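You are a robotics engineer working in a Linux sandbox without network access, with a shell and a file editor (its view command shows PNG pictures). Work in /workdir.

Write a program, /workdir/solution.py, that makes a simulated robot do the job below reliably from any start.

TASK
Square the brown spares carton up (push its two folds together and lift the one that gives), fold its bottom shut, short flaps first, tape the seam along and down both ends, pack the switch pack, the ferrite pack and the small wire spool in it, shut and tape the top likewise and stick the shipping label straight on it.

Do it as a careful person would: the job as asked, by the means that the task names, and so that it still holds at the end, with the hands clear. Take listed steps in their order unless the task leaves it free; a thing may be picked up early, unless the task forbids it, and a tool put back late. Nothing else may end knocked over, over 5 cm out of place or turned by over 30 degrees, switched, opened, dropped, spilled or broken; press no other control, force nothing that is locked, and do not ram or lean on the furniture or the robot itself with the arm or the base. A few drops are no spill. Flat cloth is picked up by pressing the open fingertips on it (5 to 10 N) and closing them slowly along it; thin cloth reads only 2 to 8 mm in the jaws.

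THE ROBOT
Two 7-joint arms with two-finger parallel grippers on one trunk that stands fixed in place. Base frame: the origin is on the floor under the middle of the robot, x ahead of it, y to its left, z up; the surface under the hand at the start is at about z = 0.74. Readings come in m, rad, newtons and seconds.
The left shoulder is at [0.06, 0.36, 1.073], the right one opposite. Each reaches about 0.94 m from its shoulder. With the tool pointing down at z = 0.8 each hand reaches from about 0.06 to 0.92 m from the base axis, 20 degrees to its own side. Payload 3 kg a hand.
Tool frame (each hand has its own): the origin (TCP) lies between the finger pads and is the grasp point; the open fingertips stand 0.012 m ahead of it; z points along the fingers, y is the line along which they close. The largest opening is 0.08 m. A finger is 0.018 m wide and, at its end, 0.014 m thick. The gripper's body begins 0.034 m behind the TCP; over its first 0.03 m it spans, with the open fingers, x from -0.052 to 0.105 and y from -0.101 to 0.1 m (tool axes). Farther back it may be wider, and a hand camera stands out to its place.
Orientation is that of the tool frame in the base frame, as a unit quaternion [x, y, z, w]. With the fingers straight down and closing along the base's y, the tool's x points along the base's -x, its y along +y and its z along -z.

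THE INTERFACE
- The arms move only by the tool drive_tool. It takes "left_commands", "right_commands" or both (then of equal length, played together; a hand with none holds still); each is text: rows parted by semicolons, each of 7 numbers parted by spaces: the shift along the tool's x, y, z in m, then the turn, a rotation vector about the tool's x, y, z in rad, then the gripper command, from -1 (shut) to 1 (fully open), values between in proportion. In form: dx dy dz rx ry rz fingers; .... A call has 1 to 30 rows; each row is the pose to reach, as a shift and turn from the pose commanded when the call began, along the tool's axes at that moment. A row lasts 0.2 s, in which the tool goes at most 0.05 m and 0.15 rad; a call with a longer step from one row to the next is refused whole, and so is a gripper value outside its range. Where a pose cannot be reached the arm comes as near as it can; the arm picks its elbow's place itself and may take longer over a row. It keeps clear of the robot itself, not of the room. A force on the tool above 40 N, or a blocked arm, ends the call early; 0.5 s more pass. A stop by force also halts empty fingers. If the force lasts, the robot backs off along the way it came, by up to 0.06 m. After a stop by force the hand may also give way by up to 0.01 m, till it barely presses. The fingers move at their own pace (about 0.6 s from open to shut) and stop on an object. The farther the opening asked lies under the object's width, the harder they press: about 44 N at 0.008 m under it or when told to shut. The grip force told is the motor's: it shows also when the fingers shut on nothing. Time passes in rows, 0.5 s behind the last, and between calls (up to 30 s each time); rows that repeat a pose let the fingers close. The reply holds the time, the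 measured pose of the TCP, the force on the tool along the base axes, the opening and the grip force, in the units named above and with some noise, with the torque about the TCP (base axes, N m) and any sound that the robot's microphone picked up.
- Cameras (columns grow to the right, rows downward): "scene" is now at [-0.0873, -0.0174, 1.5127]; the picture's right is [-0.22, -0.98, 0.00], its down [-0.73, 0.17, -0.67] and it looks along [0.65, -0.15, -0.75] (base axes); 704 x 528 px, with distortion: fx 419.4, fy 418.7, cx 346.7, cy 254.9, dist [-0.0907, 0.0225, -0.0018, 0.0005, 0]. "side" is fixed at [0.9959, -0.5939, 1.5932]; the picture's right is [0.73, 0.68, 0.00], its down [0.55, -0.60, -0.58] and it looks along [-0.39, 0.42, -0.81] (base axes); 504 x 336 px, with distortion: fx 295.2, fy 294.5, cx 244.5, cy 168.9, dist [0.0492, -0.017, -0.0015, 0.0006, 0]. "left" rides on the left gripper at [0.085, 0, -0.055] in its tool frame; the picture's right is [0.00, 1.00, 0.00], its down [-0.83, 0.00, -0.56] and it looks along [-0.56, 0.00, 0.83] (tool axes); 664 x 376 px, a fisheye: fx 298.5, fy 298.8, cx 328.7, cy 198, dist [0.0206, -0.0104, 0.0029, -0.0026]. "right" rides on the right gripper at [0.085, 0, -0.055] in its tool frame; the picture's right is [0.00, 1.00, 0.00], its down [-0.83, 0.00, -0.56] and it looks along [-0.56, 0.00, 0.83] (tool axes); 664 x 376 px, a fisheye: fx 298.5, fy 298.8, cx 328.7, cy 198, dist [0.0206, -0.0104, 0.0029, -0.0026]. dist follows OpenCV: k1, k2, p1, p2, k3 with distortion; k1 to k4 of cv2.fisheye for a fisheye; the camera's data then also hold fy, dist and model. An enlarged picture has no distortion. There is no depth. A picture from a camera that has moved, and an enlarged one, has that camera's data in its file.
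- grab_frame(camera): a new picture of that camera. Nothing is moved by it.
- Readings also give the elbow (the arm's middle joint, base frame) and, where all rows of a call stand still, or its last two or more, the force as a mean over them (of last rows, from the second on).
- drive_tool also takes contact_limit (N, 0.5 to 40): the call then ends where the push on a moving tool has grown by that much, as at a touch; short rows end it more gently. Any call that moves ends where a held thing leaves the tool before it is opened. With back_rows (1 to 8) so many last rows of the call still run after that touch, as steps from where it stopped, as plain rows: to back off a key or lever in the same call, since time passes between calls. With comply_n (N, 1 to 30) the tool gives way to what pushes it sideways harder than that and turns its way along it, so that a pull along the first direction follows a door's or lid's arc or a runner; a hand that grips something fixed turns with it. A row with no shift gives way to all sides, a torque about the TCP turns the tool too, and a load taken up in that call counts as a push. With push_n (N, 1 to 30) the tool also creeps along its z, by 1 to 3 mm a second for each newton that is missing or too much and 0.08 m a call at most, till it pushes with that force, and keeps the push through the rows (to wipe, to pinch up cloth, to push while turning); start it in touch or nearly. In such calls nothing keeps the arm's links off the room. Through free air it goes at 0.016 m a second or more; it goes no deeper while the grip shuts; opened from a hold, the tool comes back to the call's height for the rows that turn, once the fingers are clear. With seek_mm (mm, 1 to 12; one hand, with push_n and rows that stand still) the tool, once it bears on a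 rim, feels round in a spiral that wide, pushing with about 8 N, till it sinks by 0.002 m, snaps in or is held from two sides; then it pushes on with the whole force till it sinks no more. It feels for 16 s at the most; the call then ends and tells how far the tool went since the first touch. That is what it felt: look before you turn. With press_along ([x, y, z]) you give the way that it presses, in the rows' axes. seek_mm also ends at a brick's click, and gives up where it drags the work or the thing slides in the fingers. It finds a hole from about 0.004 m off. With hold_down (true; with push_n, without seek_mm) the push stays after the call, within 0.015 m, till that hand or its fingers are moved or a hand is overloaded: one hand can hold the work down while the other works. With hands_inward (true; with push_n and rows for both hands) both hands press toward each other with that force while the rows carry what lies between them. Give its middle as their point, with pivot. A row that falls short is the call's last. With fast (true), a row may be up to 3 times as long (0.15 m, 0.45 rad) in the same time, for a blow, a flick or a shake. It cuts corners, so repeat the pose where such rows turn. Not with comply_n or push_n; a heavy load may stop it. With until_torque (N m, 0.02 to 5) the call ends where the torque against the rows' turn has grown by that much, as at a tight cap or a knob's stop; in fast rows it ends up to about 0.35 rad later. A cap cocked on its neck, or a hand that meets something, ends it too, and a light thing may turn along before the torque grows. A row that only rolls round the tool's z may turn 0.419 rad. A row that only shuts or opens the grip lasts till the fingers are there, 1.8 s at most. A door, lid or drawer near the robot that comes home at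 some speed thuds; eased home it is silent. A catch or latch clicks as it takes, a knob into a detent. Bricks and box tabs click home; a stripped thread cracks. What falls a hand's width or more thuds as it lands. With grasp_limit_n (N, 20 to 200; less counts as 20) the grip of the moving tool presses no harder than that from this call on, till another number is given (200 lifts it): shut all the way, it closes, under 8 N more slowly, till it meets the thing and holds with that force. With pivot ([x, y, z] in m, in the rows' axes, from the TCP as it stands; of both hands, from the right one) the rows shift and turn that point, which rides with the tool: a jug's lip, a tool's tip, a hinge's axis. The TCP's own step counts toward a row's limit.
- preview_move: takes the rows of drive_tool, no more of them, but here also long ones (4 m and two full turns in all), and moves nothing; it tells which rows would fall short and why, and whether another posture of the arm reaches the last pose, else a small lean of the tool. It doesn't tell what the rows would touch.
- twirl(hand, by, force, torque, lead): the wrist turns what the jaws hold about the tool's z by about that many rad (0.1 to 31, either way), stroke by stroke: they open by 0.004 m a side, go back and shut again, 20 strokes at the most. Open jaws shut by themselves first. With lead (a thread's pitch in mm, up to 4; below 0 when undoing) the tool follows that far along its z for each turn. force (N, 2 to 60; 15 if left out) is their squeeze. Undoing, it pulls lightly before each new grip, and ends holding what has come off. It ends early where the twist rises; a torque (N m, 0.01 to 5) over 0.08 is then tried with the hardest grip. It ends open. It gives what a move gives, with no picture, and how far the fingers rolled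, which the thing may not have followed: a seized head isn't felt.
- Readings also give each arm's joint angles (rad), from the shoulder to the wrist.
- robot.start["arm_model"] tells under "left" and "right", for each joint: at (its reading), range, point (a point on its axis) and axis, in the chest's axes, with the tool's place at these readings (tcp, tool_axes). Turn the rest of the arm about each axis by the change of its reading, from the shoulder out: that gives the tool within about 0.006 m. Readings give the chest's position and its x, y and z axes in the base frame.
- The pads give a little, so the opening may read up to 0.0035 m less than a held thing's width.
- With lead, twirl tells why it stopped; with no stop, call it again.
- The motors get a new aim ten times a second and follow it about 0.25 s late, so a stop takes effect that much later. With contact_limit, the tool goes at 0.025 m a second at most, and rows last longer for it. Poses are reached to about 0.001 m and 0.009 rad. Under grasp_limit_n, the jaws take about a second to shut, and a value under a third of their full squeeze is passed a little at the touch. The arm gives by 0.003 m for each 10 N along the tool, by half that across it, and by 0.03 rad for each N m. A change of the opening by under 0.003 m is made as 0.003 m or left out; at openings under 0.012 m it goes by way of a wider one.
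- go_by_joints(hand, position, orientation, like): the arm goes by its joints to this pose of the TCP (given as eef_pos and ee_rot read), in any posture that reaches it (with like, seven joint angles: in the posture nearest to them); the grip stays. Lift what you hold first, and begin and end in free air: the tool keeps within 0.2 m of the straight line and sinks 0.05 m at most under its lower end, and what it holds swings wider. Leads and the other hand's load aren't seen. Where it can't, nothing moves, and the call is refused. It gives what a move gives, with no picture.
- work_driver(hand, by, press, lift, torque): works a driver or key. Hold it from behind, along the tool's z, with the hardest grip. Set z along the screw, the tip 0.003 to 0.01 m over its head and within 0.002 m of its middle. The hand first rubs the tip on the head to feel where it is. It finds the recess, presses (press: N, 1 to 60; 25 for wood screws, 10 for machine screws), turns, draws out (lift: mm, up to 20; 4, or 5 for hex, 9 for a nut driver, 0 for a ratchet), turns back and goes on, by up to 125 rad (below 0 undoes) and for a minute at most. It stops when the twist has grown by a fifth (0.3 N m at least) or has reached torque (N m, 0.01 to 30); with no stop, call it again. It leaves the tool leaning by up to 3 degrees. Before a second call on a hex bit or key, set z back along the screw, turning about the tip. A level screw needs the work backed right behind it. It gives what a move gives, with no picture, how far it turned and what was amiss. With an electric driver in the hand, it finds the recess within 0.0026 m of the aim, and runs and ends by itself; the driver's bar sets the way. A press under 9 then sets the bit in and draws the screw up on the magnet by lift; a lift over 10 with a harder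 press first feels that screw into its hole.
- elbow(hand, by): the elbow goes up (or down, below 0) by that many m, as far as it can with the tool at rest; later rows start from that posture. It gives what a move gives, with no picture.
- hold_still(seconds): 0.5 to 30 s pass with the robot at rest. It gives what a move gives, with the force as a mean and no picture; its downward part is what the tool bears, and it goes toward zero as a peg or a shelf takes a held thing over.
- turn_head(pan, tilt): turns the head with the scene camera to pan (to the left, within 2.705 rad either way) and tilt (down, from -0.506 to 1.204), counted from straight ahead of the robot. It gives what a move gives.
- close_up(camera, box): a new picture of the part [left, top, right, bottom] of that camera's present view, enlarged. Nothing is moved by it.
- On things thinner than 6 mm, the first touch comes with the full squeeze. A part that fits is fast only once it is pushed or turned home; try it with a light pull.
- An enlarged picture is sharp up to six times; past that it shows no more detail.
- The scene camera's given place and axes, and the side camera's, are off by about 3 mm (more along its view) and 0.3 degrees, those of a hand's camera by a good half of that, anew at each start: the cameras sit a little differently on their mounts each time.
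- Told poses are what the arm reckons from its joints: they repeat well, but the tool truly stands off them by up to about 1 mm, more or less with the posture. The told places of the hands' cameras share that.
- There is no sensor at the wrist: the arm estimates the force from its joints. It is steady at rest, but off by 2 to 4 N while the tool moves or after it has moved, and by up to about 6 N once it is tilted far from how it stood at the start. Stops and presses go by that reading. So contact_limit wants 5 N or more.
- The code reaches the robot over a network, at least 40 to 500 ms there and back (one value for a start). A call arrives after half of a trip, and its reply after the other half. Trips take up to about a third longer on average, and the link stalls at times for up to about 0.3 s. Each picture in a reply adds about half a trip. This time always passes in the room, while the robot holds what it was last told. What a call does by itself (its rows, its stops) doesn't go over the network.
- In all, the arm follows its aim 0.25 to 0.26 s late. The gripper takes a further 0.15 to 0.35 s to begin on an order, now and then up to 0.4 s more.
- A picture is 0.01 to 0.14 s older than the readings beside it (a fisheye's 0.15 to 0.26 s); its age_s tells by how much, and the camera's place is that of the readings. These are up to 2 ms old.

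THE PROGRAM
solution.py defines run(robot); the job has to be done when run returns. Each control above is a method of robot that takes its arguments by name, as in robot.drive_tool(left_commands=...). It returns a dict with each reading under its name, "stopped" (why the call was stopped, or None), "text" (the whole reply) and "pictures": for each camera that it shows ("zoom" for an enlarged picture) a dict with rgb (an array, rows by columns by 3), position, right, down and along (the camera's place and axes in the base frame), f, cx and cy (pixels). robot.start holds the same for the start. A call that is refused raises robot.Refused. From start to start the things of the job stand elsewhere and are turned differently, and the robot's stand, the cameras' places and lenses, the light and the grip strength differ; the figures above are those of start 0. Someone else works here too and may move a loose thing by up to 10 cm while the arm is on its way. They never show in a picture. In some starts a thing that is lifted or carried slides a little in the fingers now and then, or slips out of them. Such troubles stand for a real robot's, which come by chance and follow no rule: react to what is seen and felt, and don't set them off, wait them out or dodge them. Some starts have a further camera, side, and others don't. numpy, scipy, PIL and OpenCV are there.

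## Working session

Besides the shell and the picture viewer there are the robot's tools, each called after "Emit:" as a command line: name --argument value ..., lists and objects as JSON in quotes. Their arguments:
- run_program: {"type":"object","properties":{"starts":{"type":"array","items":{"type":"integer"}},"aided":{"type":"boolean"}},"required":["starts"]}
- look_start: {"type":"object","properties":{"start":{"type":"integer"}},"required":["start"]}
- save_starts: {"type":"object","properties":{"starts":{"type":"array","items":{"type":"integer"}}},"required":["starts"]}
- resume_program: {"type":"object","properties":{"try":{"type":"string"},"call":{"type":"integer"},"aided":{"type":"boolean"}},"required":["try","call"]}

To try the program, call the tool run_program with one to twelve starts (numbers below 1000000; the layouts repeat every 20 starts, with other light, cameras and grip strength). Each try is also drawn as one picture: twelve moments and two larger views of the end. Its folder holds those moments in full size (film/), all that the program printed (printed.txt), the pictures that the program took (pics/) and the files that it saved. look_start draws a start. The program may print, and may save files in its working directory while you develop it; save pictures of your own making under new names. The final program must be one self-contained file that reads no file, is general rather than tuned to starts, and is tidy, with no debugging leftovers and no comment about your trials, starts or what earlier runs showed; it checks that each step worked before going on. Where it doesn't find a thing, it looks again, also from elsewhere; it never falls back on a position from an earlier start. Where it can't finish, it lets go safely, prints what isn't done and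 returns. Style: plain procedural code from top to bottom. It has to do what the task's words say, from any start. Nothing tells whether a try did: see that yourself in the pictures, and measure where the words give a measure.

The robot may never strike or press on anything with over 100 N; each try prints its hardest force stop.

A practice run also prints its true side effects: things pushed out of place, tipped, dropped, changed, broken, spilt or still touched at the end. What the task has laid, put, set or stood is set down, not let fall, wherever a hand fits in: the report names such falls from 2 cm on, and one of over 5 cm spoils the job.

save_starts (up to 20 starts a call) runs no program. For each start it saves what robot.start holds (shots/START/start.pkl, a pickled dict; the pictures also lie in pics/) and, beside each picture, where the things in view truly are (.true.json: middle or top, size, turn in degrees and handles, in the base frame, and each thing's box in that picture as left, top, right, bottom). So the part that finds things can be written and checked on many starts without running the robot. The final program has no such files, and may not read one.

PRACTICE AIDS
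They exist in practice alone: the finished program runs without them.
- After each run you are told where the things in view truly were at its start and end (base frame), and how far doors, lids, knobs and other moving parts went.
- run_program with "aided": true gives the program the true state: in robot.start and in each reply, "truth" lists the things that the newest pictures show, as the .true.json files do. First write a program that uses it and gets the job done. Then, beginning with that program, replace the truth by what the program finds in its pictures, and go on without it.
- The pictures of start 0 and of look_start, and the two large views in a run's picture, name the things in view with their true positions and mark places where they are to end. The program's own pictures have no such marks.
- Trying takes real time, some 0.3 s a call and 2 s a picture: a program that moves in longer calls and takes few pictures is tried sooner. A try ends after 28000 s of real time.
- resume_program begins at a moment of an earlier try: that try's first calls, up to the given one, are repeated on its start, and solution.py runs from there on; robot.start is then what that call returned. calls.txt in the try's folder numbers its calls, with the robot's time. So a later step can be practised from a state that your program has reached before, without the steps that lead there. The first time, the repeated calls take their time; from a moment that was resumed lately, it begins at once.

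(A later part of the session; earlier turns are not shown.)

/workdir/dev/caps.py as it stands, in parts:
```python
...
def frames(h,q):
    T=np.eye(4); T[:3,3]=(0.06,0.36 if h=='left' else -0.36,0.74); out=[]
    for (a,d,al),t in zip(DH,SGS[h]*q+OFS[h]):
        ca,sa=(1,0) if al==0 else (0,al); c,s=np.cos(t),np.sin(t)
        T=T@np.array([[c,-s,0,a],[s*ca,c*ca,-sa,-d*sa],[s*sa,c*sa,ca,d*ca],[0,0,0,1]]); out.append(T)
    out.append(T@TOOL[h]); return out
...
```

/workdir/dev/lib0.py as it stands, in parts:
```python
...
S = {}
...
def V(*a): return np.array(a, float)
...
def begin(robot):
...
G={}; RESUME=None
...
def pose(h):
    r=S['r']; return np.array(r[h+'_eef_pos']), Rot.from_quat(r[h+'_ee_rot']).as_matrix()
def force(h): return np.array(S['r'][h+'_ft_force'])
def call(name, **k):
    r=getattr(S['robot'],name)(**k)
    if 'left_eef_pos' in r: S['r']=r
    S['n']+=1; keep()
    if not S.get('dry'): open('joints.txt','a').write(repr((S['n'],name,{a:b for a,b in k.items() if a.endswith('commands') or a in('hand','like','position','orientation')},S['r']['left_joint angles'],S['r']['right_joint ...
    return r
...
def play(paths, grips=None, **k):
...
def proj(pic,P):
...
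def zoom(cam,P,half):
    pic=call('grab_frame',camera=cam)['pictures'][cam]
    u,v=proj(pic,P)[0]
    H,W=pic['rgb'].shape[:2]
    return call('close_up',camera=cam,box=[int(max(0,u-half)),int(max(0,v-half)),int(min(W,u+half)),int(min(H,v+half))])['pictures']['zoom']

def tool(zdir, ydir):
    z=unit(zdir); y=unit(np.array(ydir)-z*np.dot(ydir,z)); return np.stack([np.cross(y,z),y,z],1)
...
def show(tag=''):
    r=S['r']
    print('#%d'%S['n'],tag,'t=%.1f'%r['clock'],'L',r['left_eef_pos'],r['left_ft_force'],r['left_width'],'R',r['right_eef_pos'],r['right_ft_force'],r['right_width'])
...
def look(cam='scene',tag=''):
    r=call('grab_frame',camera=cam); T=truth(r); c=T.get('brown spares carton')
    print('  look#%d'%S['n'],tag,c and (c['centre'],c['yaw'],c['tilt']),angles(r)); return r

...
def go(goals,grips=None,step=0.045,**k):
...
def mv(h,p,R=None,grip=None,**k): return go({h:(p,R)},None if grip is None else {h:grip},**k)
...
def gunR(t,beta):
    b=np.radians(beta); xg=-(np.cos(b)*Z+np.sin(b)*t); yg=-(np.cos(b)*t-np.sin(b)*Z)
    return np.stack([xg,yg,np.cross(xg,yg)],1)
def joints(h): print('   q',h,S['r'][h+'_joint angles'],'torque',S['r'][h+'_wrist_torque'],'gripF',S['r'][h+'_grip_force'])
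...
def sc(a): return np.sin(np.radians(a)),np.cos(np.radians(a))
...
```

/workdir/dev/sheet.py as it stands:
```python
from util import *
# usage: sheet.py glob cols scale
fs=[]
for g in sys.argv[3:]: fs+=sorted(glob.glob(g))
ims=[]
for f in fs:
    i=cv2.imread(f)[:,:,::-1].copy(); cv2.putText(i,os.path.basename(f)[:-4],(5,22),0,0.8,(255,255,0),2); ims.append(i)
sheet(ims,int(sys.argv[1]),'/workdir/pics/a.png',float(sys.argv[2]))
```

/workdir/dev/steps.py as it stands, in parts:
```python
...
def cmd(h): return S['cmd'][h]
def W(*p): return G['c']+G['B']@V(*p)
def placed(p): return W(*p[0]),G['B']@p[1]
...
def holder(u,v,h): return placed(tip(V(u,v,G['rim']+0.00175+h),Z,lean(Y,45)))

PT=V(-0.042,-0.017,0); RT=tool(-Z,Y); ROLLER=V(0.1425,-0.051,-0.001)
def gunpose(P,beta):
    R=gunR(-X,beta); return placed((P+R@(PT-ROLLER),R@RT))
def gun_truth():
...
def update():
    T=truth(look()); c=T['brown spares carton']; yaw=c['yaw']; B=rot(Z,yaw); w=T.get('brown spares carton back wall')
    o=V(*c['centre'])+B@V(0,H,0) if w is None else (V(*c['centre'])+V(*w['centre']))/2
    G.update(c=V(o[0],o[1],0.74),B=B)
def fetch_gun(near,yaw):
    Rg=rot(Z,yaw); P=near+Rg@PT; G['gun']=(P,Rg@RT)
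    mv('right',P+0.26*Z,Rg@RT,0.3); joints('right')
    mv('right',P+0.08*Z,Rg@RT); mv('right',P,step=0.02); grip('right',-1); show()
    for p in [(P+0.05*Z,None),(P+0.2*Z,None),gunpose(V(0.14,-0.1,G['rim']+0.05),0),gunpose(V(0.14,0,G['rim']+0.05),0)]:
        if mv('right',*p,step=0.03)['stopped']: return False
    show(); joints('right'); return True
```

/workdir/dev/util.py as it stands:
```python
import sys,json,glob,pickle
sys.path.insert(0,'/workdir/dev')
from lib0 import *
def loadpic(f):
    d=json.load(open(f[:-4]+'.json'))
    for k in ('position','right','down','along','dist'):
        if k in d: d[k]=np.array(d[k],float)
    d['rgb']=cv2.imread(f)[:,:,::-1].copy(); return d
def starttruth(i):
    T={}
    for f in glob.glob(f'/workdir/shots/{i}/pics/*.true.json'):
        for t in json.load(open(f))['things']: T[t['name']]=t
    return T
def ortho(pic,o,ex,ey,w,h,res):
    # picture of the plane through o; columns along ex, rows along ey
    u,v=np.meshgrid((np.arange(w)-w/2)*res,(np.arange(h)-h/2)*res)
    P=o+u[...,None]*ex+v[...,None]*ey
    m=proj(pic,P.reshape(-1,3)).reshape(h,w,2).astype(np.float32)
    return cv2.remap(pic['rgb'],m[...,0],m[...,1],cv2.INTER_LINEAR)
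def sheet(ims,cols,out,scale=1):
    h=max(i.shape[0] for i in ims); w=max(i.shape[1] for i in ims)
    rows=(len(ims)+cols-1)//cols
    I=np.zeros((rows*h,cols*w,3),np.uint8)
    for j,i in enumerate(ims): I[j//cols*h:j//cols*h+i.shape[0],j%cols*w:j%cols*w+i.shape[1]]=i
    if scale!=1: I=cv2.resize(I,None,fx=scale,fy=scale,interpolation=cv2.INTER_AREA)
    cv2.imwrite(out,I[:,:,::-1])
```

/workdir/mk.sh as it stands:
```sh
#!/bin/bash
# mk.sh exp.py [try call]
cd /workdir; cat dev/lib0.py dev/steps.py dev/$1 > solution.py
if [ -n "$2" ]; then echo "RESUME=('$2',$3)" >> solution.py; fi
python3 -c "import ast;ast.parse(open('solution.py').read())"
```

View /workdir/runs/040_start16/film/11_151s.png

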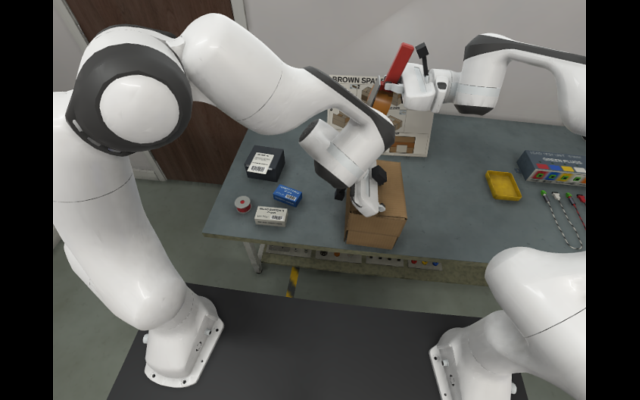

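```bash
cd /workdir/dev; python3 sheet.py 2 0.9 "../runs/040_start16/pics/10[1-3]*.png"; cat ../runs/040_start16/pics/101_zoom.json | head -c 600
```

```text
{"position": [0.8948, 0.4107, 1.6187], "right": [-0.7959, 0.6054, 0.0], "down": [0.4951, 0.6509, -0.5755], "along": [-0.3484, -0.458, -0.8178], "f": 1046.8, "cx": 312.2, "cy": 269.6, "age_s": 0.029}
```

View /workdir/pics/a.png

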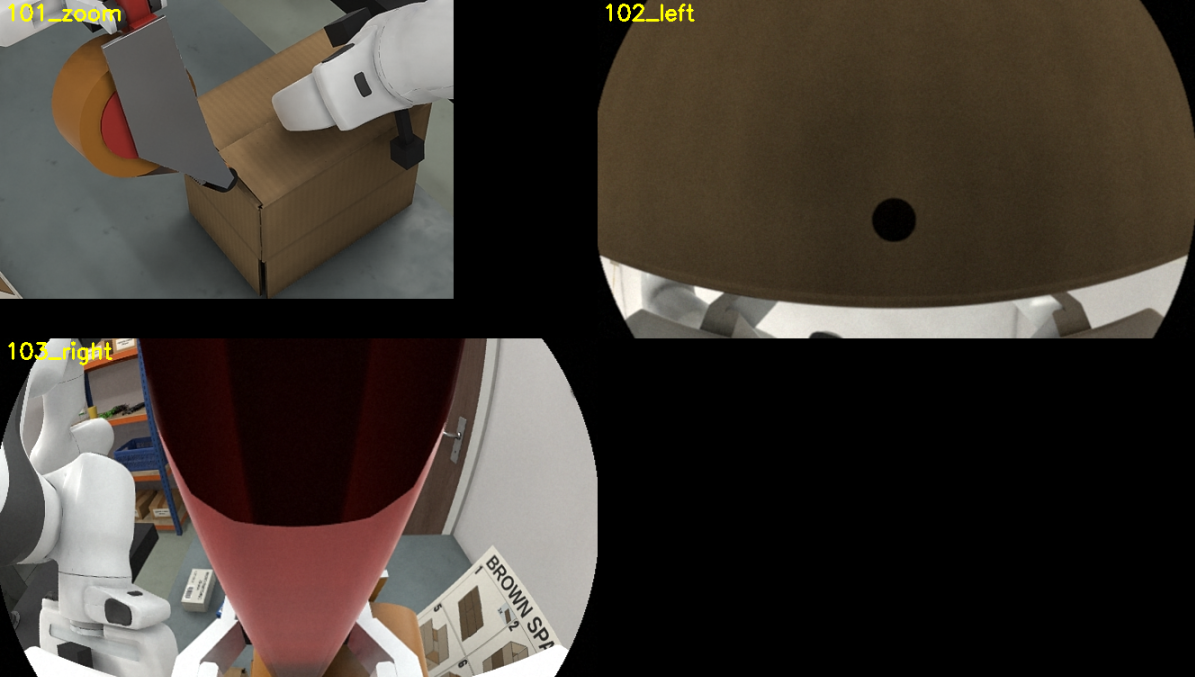

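```bash
cd /workdir
python3 - <<'E'
s=open('dev/steps.py').read()
s=s.replace("R=gunR(-X,beta); return placed((P+R@(PT-ROLLER),R@RT))","R=gunR(-X,beta); return placed((P+R@(G.get('PT',PT)-ROLLER),R@RT))")
s+='''def regrip(centre):
    p,R=pose('right'); G['PT']=RT@R.T@(p-V(*centre)); print('PT',G['PT'])
def gz(P=None,half=60): zoom('side',W(0.1,0,G['rim']) if P is None else P,half)
'''
open('dev/steps.py','w').write(s)
E
cat > dev/e25.py <<'E'
def run(robot):
    begin(robot); S['cmd']['right']=(pose('right')[0],cmd('right')[1]); regrip((0.658,-0.101,1.09)); update(); rim=G['rim']
    xw=L+0.00175+0.012; b=-25
    mv('right',*gunpose(V(xw+0.015,0,rim+0.03),b)); mv('right',*gunpose(V(xw+0.012,0,rim-0.045),b),step=0.02); show(); gz()
    for d in (0.004,0.002,0,-0.002,-0.004):
        mv('right',*gunpose(V(xw+d,0,rim-0.045),b),step=0.005); show(d)
        if force('right')[0]>6: break
    gz(); look()
    mv('right',*gunpose(V(xw+d,0,rim),b),step=0.01); show(); gz(); look()
    r=0.012+d
    go({'right':[gunpose(V(L+0.00175+r*sc(a)[1],0,rim+0.00175+r*sc(a)[0]),b) for a in range(0,91,15)]+[gunpose(V(0.07,0,rim+0.00175+r),-10)]},step=0.005); show(); gz(); look()
E
./mk.sh e25.py 040_start16 75
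```

```text
(no output)
```

Emit:
resume_program --try "040_start16" --call 75 --aided true

```text
start 16: the program ran to its end; ended at 172 s after 21 calls; force stops 0; side effects: spares carton back bottom is still touched; spares carton front bottom is still touched; spares gun is still touched; picture: runs/041_start16/film.png
truly, at the start (base frame, m): brown spares carton middle [0.479, -0.062, 0.742], turned -93.0 degrees; switch pack middle [0.417, 0.214, 0.757], turned -89.0 degrees; brown spares carton inside top [0.44, -0.06, 0.818], turned -93.0 degrees; ferrite pack middle [0.513, 0.177, 0.756], turned -108.0 degrees; small wire spool middle [0.454, 0.323, 0.756], turned 88.0 degrees; shipping label middle [0.605, 0.289, 0.815], turned -95.0 degrees; label feeder middle [0.638, 0.286, 0.777], turned -95.0 degrees; carton leaflet middle [0.88, -0.137, 0.873], turned -86.0 degrees; brown spares carton front top flap middle [0.563, -0.066, 0.742], turned to 0.0 degrees (shut 90.0, open 0.0); brown spares carton left top flap middle [0.561, -0.031, 0.748], turned to 0.0 degrees (shut 90.0, open 0.0); brown spares carton back top flap middle [0.555, -0.216, 0.751], turned to 0.0 degrees (shut 90.0, open 0.0); brown spares carton left wall middle [0.481, -0.027, 0.748], turned to 2.0 degrees (shut 90.0, open 0.0); brown spares carton back wall middle [0.472, -0.211, 0.751], turned to 178.0 degrees (shut 90.0, open 0.0); brown spares carton left bottom flap middle [0.401, -0.022, 0.748], turned to 0.0 degrees (shut 90.0, open 0.0); brown spares carton front bottom flap middle [0.396, -0.057, 0.742], turned to 0.0 degrees (shut 90.0, open 0.0); brown spares carton back bottom flap middle [0.388, -0.207, 0.751], turned to 0.0 degrees (shut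 90.0, open 0.0)
truly, at the end (base frame, m): brown spares carton middle [0.463, -0.187, 0.861], turned 1.0 degrees; switch pack middle [0.417, 0.214, 0.757], turned -89.0 degrees; ferrite pack middle [0.513, 0.177, 0.756], turned -108.0 degrees; small wire spool middle [0.454, 0.323, 0.756], turned 88.0 degrees; shipping label middle [0.605, 0.289, 0.815], turned -95.0 degrees; brown spares carton left bottom flap middle [0.391, -0.112, 0.903], turned to 90.0 degrees (shut 90.0, open 0.0); brown spares carton front bottom flap middle [0.462, -0.149, 0.907], turned to 90.3 degrees (shut 90.0, open 0.0); brown spares carton back bottom flap middle [0.468, -0.071, 0.911], turned to 84.2 degrees (shut 90.0, open 0.0); red tape gun middle [0.626, -0.11, 1.052], turned 66.0 degrees; brown spares carton left wall middle [0.353, -0.111, 0.861], turned to 87.5 degrees (shut 90.0, open 0.0); brown spares carton back wall middle [0.468, -0.033, 0.861], turned to 92.5 degrees (shut 90.0, open 0.0); brown spares carton right bottom flap middle [0.539, -0.108, 0.903], turned to 90.0 degrees (shut 90.0, open 0.0); brown spares carton left top flap middle [0.352, -0.111, 0.782], turned to -1.3 degrees (shut 90.0, open 0.0); brown spares carton right wall middle [0.577, -0.109, 0.861], turned to 87.5 degrees (shut 90.0, open 0.0); brown spares carton back top flap middle [0.468, -0.033, 0.778], turned to -0.4 degrees (shut 90.0, open 0.0); brown spares carton right top flap middle [0.577, -0.109, 0.782], turned to 0.7 degrees (shut 90.0, open 0.0)
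truly, parts that move: brown spares carton front top flap turns from 90 (shut) to 0 (open) degrees: 0 at the start, 0 to 1.6 on the way, 1.5 at the end; brown spares carton left top flap turns from 90 (shut) to 0 (open) degrees: 0 at the start, -1.3 to 0 on the way, -1.3 at the end; brown spares carton back top flap turns from 90 (shut) to 0 (open) degrees: 0 at the start, -0.5 to 1 on the way, -0.4 at the end; brown spares carton left wall turns from 90 (shut) to 0 (open) degrees: 2 at the start, 2 to 87.6 on the way, 87.5 at the end; brown spares carton back wall turns from 90 (shut) to 0 (open) degrees: 178 at the start, 92.4 to 178 on the way, 92.5 at the end; brown spares carton left bottom flap turns from 90 (shut) to 0 (open) degrees: 0 at the start, 0 to 90 on the way, 90 at the end; brown spares carton front bottom flap turns from 90 (shut) to 0 (open) degrees: 0 at the start, 0 to 90.3 on the way, 90.3 at the end; brown spares carton back bottom flap turns from 90 (shut) to 0 (open) degrees: 0 at the start, 0 to 90.3 on the way, 84.2 at the end
PT [-0.0453 -0.0178  0.0069]
  look#76  ([0.463, -0.187, 0.861], 1.0, 90) bb=84 bw=92 fb=90 ft=2 lb=90 lt=-1 lw=88 rb=90 rw=88
#78  t=154.0 L [0.4195, -0.1146, 0.9232] [-1.0, 4.0, 18.4] 0.08 R [0.712, -0.1139, 1.0177] [1.5, -0.2, -0.6] 0.022
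#81 0.004 t=156.3 L [0.4195, -0.1146, 0.9232] [-0.6, 4.2, 18.5] 0.08 R [0.7041, -0.1144, 1.0182] [2.6, -1.0, -1.0] 0.022
#82 0.002 t=157.6 L [0.4195, -0.1146, 0.9232] [-0.6, 4.2, 18.7] 0.08 R [0.7024, -0.1146, 1.0182] [2.2, -0.5, -1.7] 0.022
#83 0 t=159.0 L [0.4195, -0.1146, 0.9232] [-1.1, 4.5, 19.0] 0.08 R [0.7, -0.1144, 1.0181] [2.1, 0.3, -0.9] 0.022
#84 -0.002 t=160.3 L [0.4195, -0.1146, 0.9232] [-0.9, 4.3, 18.7] 0.08 R [0.6987, -0.1146, 1.0182] [3.1, 0.2, -1.4] 0.022
#85 -0.004 t=161.6 L [0.4195, -0.1147, 0.9232] [-1.0, 4.0, 18.7] 0.08 R [0.6973, -0.1147, 1.0179] [4.9, -0.4, -2.0] 0.022
  look#88  ([0.463, -0.187, 0.861], 1.0, 90) bb=84 bt=-0 bw=92 fb=90 ft=2 lb=90 lt=-1 lw=88 rb=90 rw=88
#89  t=164.8 L [0.4195, -0.1146, 0.9232] [-0.9, 4.2, 18.8] 0.08 R [0.6969, -0.1139, 1.0633] [3.8, -1.2, -1.0] 0.022
  look#92  ([0.463, -0.187, 0.861], 1.0, 90) bb=84 bt=-0 bw=92 fb=90 ft=2 lb=90 lt=-1 lw=88 rb=90 rw=88
#93  t=171.2 L [0.4195, -0.1146, 0.9232] [-1.6, 5.1, 19.1] 0.08 R [0.6034, -0.1164, 1.0966] [7.8, -0.8, -0.9] 0.027
  look#96  ([0.463, -0.187, 0.861], 1.0, 90) bb=84 bt=-0 bw=92 fb=90 ft=2 lb=90 lt=-1 lw=88 rb=90 rw=88
```

```bash
cd /workdir/dev; python3 sheet.py 2 1 "../runs/041_start16/pics/*zoom.png"
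```

```text
(no output)
```

View /workdir/pics/a.png

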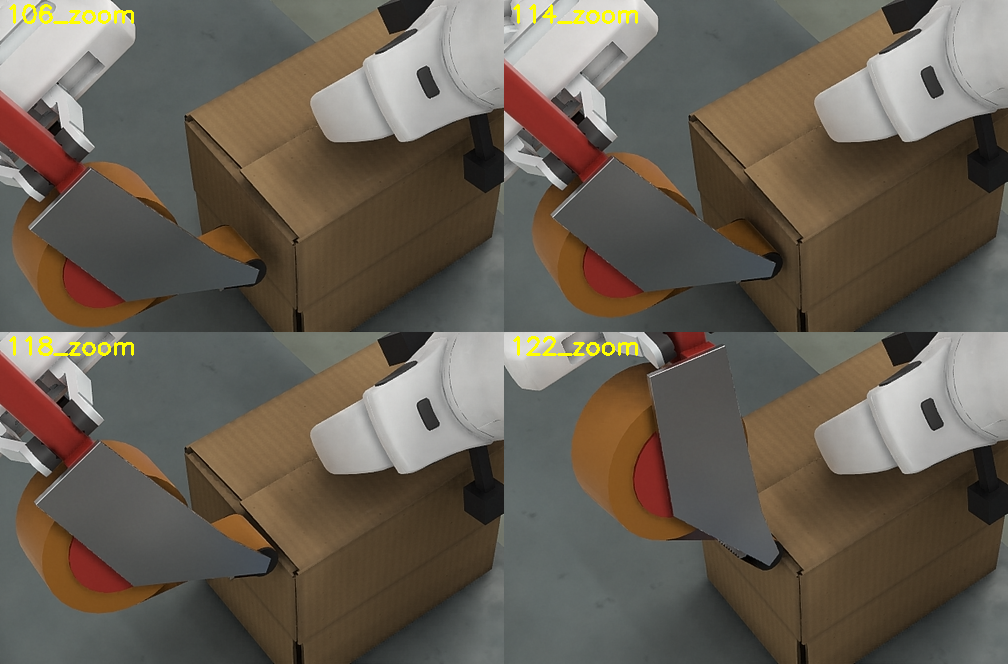

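```bash
cd /workdir/dev; cat > t5.py <<'E'
from caps import *
import sys
run=sys.argv[1]; PT=V(*eval(sys.argv[2])); RT=tool(-Z,Y)
J={}
for l in open(f'../runs/{run}/joints.txt'):
    n,name,k,ql,qr=eval(l); J[n]=(name,qr)
Zs=[n for n in J if J[n][0]=='close_up']; ims=[]
for n,f in zip(Zs,sorted(glob.glob(f'../runs/{run}/pics/*zoom.png'))):
    pic=loadpic(f); T=frames('right',np.array(J[n][1]))[7]; R=T[:3,:3]@RT.T; o=T[:3,3]-R@PT; im=cv2.resize(pic['rgb'],None,fx=1.5,fy=1.5)
    a=np.linspace(0,2*np.pi,40)
    def circ(x,y,r,z,col):
        P=o+np.stack([x+r*np.cos(a),y+r*np.sin(a),z+0*a],1)@R.T; cv2.polylines(im,[((proj(pic,P)+0.5)*1.5*16).astype(np.int32)],True,col,1,cv2.LINE_AA,4)
    for z in (-0.024,0.024): circ(0.1425,-0.051,0.012,z,(0,255,0)); circ(0.037,0.009,0.054,z,(0,255,255)); circ(0.131,-0.025,0.001,z,(255,0,255))
    print(n,(o+R@V(0.1425,-0.051,0)).round(4)); ims.append(im)
sheet(ims,2,'/workdir/pics/a.png')
E
python3 t5.py 041_start16 "(-0.0453,-0.0178,0.0069)"
```

```text
80 [ 0.6031 -0.1088  0.8612]
87 [ 0.5902 -0.1093  0.8587]
91 [ 0.5899 -0.1094  0.9058]
95 [ 0.5429 -0.1102  0.9154]
```

View /workdir/pics/a.png

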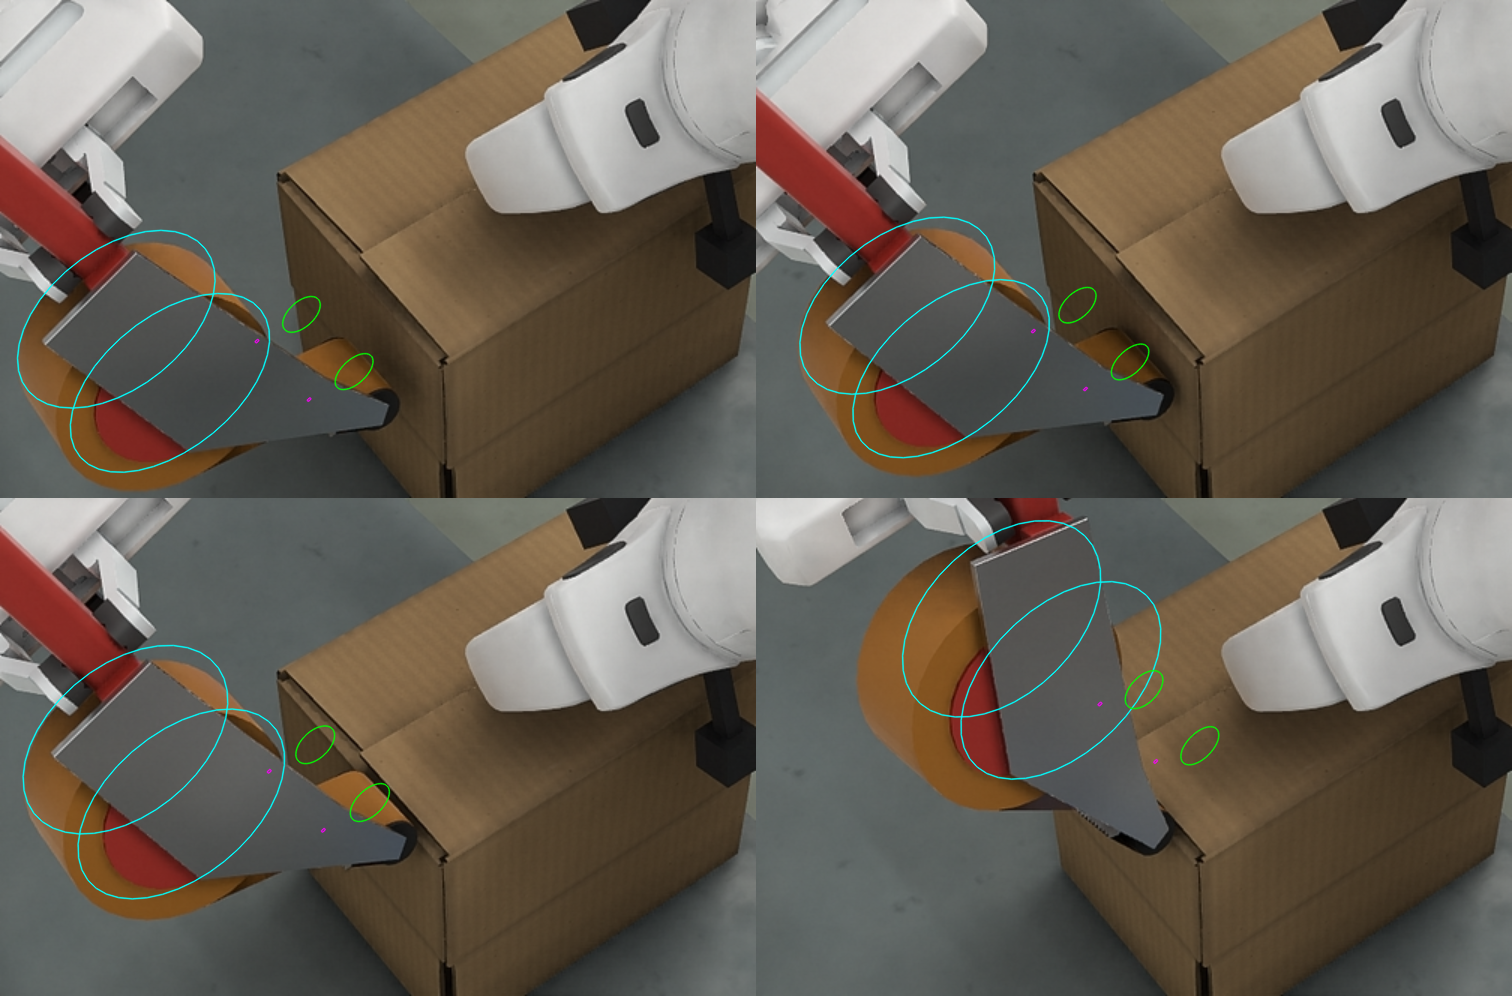

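```bash
cd /workdir
cat > dev/e26.py <<'E'
def run(robot):
    begin(robot); S['cmd']['right']=(pose('right')[0],cmd('right')[1]); rim=G['rim']
    fetch_gun(V(0.55,-0.449,0.769),13); call('grab_frame',camera='right'); update()
    z=rim+0.00175+0.012; b=-10
    mv('right',*gunpose(V(0.1,0,z+0.02),b)); gz()
    for d in (0.004,0.0,-0.002,-0.004,-0.006):
        mv('right',*gunpose(V(0.1,0,z+d),b),step=0.005); show(d)
        if force('right')[2]>9: break
    gz(); look()
    mv('left',*holder(-0.045,-0.009,0.007),step=0.005); go({'left':[holder(-0.045,0.055,0.007),holder(-0.045,0.055,-0.002)]},step=0.015); show(); look()
    mv('right',*gunpose(V(0.02,0,z+d),b),step=0.008); show(); gz(); look()
    mv('right',*gunpose(V(0.02,0,z+0.02),b),step=0.008); show(); gz(); look()
E
./mk.sh e26.py 040_start16 66
```

```text
(no output)
```

Emit:
resume_program --try "040_start16" --call 66 --aided true

```text
start 16: the program ran to its end; ended at 171 s after 31 calls; force stops 0; side effects: spares carton back bottom is still touched; spares carton front bottom is still touched; spares gun is still touched; picture: runs/042_start16/film.png
truly, at the start (base frame, m): brown spares carton middle [0.479, -0.062, 0.742], turned -93.0 degrees; switch pack middle [0.417, 0.214, 0.757], turned -89.0 degrees; brown spares carton inside top [0.44, -0.06, 0.818], turned -93.0 degrees; ferrite pack middle [0.513, 0.177, 0.756], turned -108.0 degrees; small wire spool middle [0.454, 0.323, 0.756], turned 88.0 degrees; shipping label middle [0.605, 0.289, 0.815], turned -95.0 degrees; label feeder middle [0.638, 0.286, 0.777], turned -95.0 degrees; carton leaflet middle [0.88, -0.137, 0.873], turned -86.0 degrees; brown spares carton front top flap middle [0.563, -0.066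, 0.742], turned to 0.0 degrees (shut 90.0, open 0.0); brown spares carton left top flap middle [0.561, -0.031, 0.748], turned to 0.0 degrees (shut 90.0, open 0.0); brown spares carton back top flap middle [0.555, -0.216, 0.751], turned to 0.0 degrees (shut 90.0, open 0.0); brown spares carton left wall middle [0.481, -0.027, 0.748], turned to 2.0 degrees (shut 90.0, open 0.0); brown spares carton back wall middle [0.472, -0.211, 0.751], turned to 178.0 degrees (shut 90.0, open 0.0); brown spares carton left bottom flap middle [0.401, -0.022, 0.748], turned to 0.0 degrees (shut 90.0, open 0.0); brown spares carton front bottom flap middle [0.396, -0.057, 0.742], turned to 0.0 degrees (shut 90.0, open 0.0); brown spares carton back bottom flap middle [0.388, -0.207, 0.751], turned to 0.0 degrees (shut 90.0, open 0.0)
truly, at the end (base frame, m): brown spares carton middle [0.442, -0.144, 0.861], turned -12.0 degrees; switch pack middle [0.417, 0.214, 0.757], turned -89.0 degrees; brown spares carton inside top [0.459, -0.069, 0.9], turned -12.0 degrees; ferrite pack middle [0.513, 0.177, 0.756], turned -108.0 degrees; small wire spool middle [0.454, 0.323, 0.756], turned 88.0 degrees; shipping label middle [0.605, 0.289, 0.815], turned -95.0 degrees; brown spares carton left bottom flap middle [0.386, -0.052, 0.903], turned to 90.0 degrees (shut 90.0, open 0.0); brown spares carton back bottom flap middle [0.465, -0.031, 0.906], turned to 90.3 degrees (shut 90.0, open 0.0); brown spares carton front bottom flap middle [0.45, -0.107, 0.907], turned to 90.3 degrees (shut 90.0, open 0.0); red tape gun middle [0.562, -0.098, 1.072], turned 129.0 degrees; brown spares carton left wall middle [0.349, -0.045, 0.861], turned to 90.6 degrees (shut 90.0, open 0.0); brown spares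 carton back wall middle [0.473, 0.006, 0.86], turned to 89.4 degrees (shut 90.0, open 0.0); brown spares carton right bottom flap middle [0.53, -0.085, 0.903], turned to 90.0 degrees (shut 90.0, open 0.0); brown spares carton left top flap middle [0.348, -0.045, 0.781], turned to -1.3 degrees (shut 90.0, open 0.0); brown spares carton back top flap middle [0.472, -0.001, 0.777], turned to 10.7 degrees (shut 90.0, open 0.0); brown spares carton right wall middle [0.567, -0.093, 0.861], turned to 90.6 degrees (shut 90.0, open 0.0)
truly, parts that move: brown spares carton front top flap turns from 90 (shut) to 0 (open) degrees: 0 at the start, 0 to 1.6 on the way, 1.5 at the end; brown spares carton left top flap turns from 90 (shut) to 0 (open) degrees: 0 at the start, -1.3 to 0 on the way, -1.3 at the end; brown spares carton back top flap turns from 90 (shut) to 0 (open) degrees: 0 at the start, -1 to 11.3 on the way, 10.7 at the end; brown spares carton left wall turns from 90 (shut) to 0 (open) degrees: 2 at the start, 2 to 90.6 on the way, 90.6 at the end; brown spares carton back wall turns from 90 (shut) to 0 (open) degrees: 178 at the start, 89.4 to 178 on the way, 89.4 at the end; brown spares carton left bottom flap turns from 90 (shut) to 0 (open) degrees: 0 at the start, 0 to 90 on the way, 90 at the end; brown spares carton front bottom flap turns from 90 (shut) to 0 (open) degrees: 0 at the start, 0 to 90.3 on the way, 90.3 at the end; brown spares carton back bottom flap turns from 90 (shut) to 0 (open) degrees: 0 at the start, 0 to 90.3 on the way, 90.3 at the end
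   q right [-1.981, 0.766, 1.878, 2.342, -0.789, 1.216, 0.122] torque [-0.03, -0.05, -0.04] gripF 0.1
#70  t=139.6 L [0.4194, -0.1146, 0.9232] [-0.8, 3.9, 18.4] 0.08 R [0.5107, -0.4756, 0.7704] [0.4, 1.5, 4.8] 0.022
#74  t=149.7 L [0.4195, -0.1146, 0.9232] [-1.2, 3.8, 18.7] 0.08 R [0.6395, -0.1055, 1.1414] [1.0, -1.7, -1.2] 0.022
   q right [-1.077, 0.995, 1.529, 2.028, 0.81, 0.756, 1.169] torque [-0.49, 0.32, 0.35] gripF 25.6
  look#76  ([0.463, -0.187, 0.861], 1.0, 90) bb=84 bt=-0 bw=92 fb=90 lb=90 lt=-1 lw=88 rb=90 rw=88
#80 0.004 t=154.6 L [0.4195, -0.1146, 0.9232] [-1.0, 3.9, 18.4] 0.08 R [0.6317, -0.1078, 1.1007] [2.9, -0.1, 2.6] 0.022
#81 0.0 t=155.9 L [0.4195, -0.1146, 0.9232] [-0.8, 3.9, 18.2] 0.08 R [0.6317, -0.1078, 1.0965] [4.0, 0.2, 3.3] 0.022
#82 -0.002 t=157.3 L [0.4195, -0.1146, 0.9232] [-0.8, 4.1, 18.2] 0.08 R [0.6318, -0.1081, 1.0959] [4.6, -1.2, 8.0] 0.022
#83 -0.004 t=158.6 L [0.4196, -0.1145, 0.9232] [-0.7, 4.1, 18.4] 0.08 R [0.6322, -0.1083, 1.0956] [5.1, -1.6, 11.4] 0.022
  look#86  ([0.463, -0.187, 0.861], 1.0, 90) bb=90 bt=-0 bw=92 fb=90 lb=90 lt=-1 lw=88 rb=90 rt=1 rw=88
   !! left off by 0.0064
#88  t=163.4 L [0.4191, -0.0543, 0.9228] [-2.8, 0.4, 21.8] 0.08 R [0.6311, -0.1074, 1.093] [1.5, -0.4, 6.3] 0.022
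  look#89  ([0.442, -0.145, 0.861], -12.0, 90) bb=90 bt=10 bw=89 fb=90 lb=90 lt=-1 lw=91 rb=90 rw=91
#90  t=166.9 L [0.4191, -0.0529, 0.9223] [-3.8, 3.6, 22.4] 0.08 R [0.5553, -0.1115, 1.0963] [9.6, -2.6, 13.2] 0.0236
  look#93  ([0.442, -0.143, 0.861], -12.0, 90) bb=90 bt=11 bw=89 fb=90 lb=90 lt=-1 lw=91 rb=90 rw=91
#94  t=169.9 L [0.4189, -0.0538, 0.9229] [-3.9, 2.0, 22.6] 0.08 R [0.5518, -0.1092, 1.1161] [1.7, -0.9, -3.5] 0.022
  look#97  ([0.442, -0.144, 0.861], -12.0, 90) bb=90 bt=11 bw=89 fb=90 lb=90 lt=-1 lw=91 rb=90 rw=91
```

```bash
cd /workdir/dev; python3 t5.py 042_start16 "(-0.042,-0.017,0)"; cp ../pics/a.png ../pics/b.png; python3 sheet.py 2 0.7 "../runs/042_start16/pics/*right.png" "../runs/039_start16/pics/*right.png" "../runs/040_start16/pics/*right.png"
```

```text
79 [ 0.5658 -0.1074  0.9398]
85 [ 0.5669 -0.1083  0.9195]
92 [ 0.4958 -0.1112  0.9182]
96 [ 0.4868 -0.1117  0.9398]
```

View /workdir/pics/b.png

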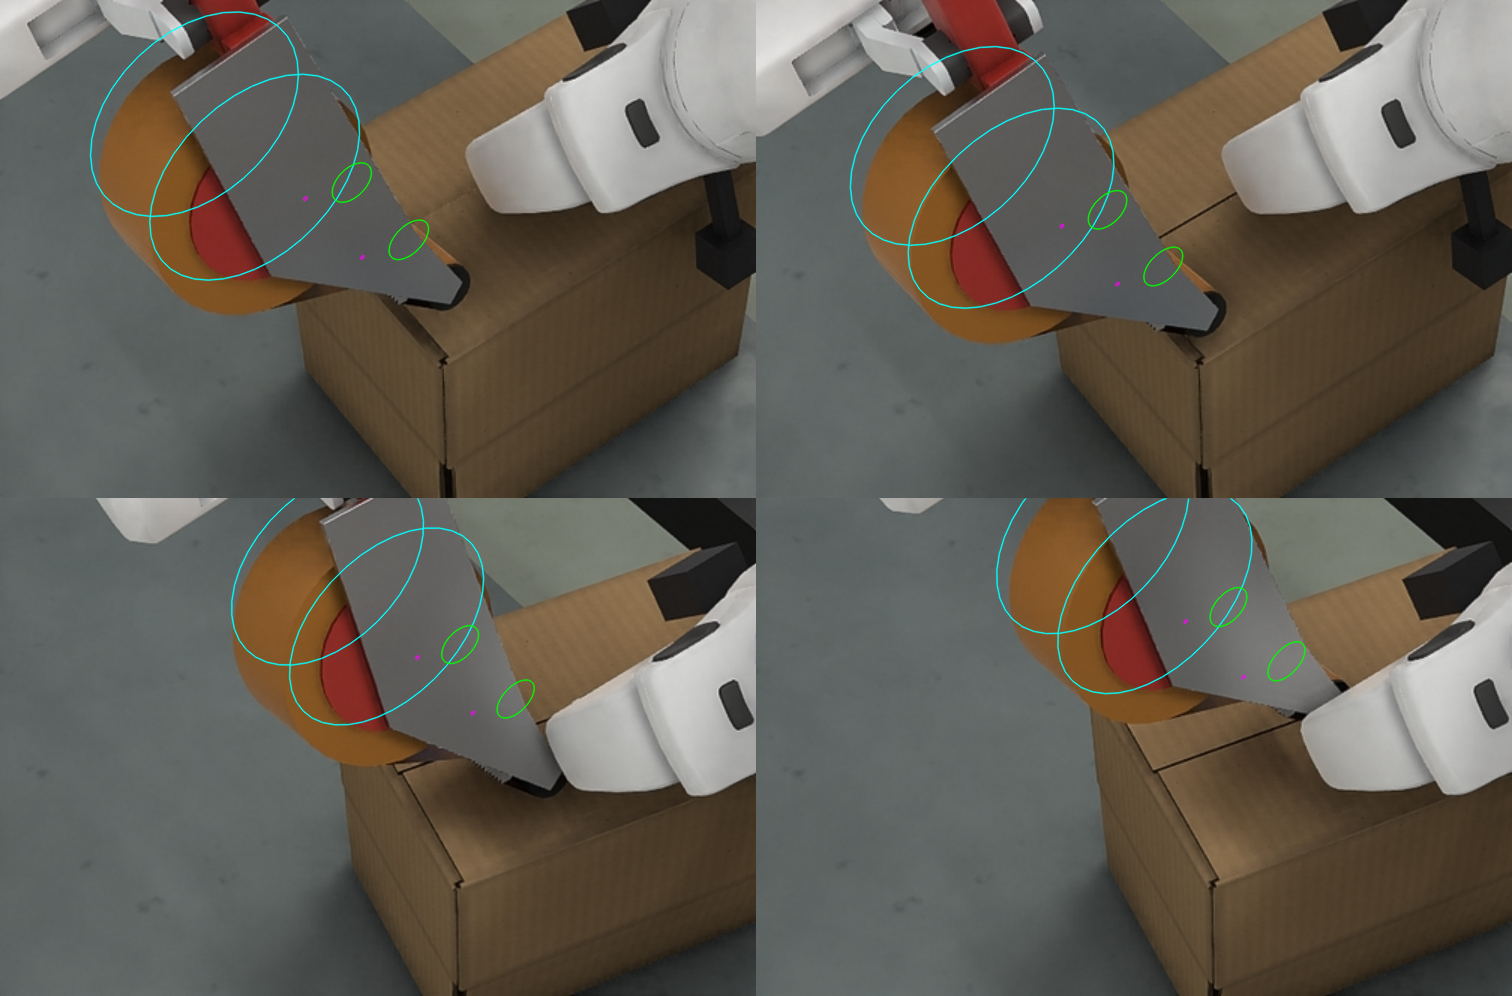

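View /workdir/pics/a.png

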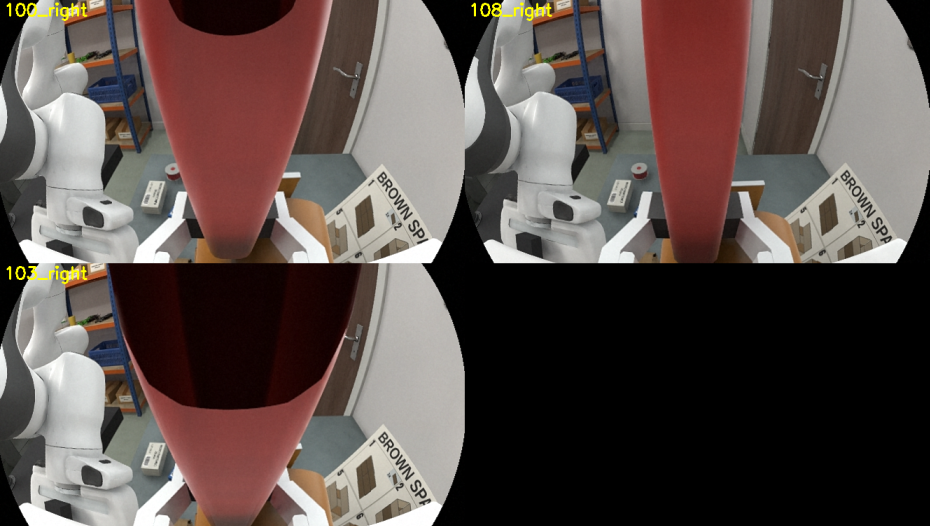

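```bash
cd /workdir; for r in 002 003 004 005 006 007 008 009 010 011; do echo $r $(ls runs/${r}_*/pics | grep png | sed 's/.png//' | tr '\n' ' '); done; ls pics; cat dev/e4.py | head -40
```

```text
002 000_left 000_right 000_scene 000_side 003_scene 004_zoom 005_zoom 006_zoom 008_right 009_zoom 012_right 013_zoom 015_left
003 000_left 000_right 000_scene 000_side 003_zoom 007_right 008_zoom 010_right 011_zoom 014_right 015_zoom 017_right 018_zoom 022_right 023_zoom
004 000_left 000_right 000_scene 000_side 008_scene 010_scene 012_scene 014_scene 016_scene 018_scene 020_scene 022_scene 024_scene
005 000_left 000_right 000_scene 000_side 009_scene 011_scene 013_scene 015_scene 017_scene 019_scene 021_scene 023_scene 025_scene
006 000_left 000_right 000_scene 000_side 008_scene 010_scene 011_right 012_zoom 013_left 014_zoom 016_scene 018_scene 020_scene 022_scene 024_scene 026_scene 028_scene 030_scene 032_scene 034_scene 036_scene 038_scene 040_scene 042_scene
007 000_left 000_right 000_scene 000_side 005_scene 007_scene 009_scene 011_scene 013_scene 015_scene 018_scene 020_scene 023_scene
008 000_left 000_right 000_scene 000_side 002_right 011_right 014_right 018_right 023_left 024_zoom 025_scene 026_zoom
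009 026_scene 027_zoom 030_scene 031_zoom 033_scene 034_zoom 036_scene 037_zoom 039_scene 040_zoom 041_left
010 027_left 028_zoom 030_scene 032_left 033_zoom 040_left 041_zoom 042_scene 044_left 045_zoom 052_left 053_zoom 054_scene 056_left 057_zoom 064_left 065_zoom 066_scene 068_left 069_zoom
011 028_scene 029_zoom 031_scene 032_zoom 033_scene 042_scene 043_zoom 045_scene 046_zoom 047_scene 056_scene 057_zoom 059_scene 060_zoom 061_scene
a.png
b.png
ov0.png
ov1.png
def run(robot):
    begin(robot)
    B,o,Rt,pt=G['B'],G['o'],G['Rt'],G['pt']
    W=lambda *p:o+B@V(*p)
    roller=V(0.1425,-0.051,-0.001)
    def gp(P,t,beta):
        R=gunR(t,beta); return P+R@(pt-roller),R@Rt
    mv('left',V(0.45,0.3,1.05),DOWN,-1)
    for P0,t,beta,ln in [(W(0.01,0.035,0),-B@X,20,0.07),(W(-0.03,0.035,0),-B@X,-20,0.05),(W(0.03,0.035,0),-B@X,45,0.07)]:
        mv('right',*gp(P0+0.06*Z,t,beta),step=0.04)
        mv('right',*gp(P0+0.03*Z,t,beta),step=0.03)
        mv('right',*gp(P0,t,beta),contact_limit=7); show(beta)
        p,R=S['cmd']['right']; P=p-gunR(t,beta)@(pt-roller); print(B.T@(P-o))
        P=P-0.005*Z
        mv('right',*gp(P,t,beta),step=0.004); show()
        call('hold_still',seconds=2)
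        mv('right',*gp(P+t*ln,t,beta),step=0.005); show(); joints('right')
        zoom('scene',P+t*0.03,50)
        mv('right',*gp(P+t*ln+0.035*Z,t,beta),step=0.01); show()
        zoom('scene',P+t*0.03,50); look()
```

```bash
cd /workdir/dev; python3 sheet.py 3 0.75 "../runs/003_start0/pics/*zoom.png" "../runs/002_start0/pics/013_zoom.png" "../runs/002_start0/pics/009_zoom.png" "../runs/008_start11/pics/*zoom.png"
```

```text
(no output)
```

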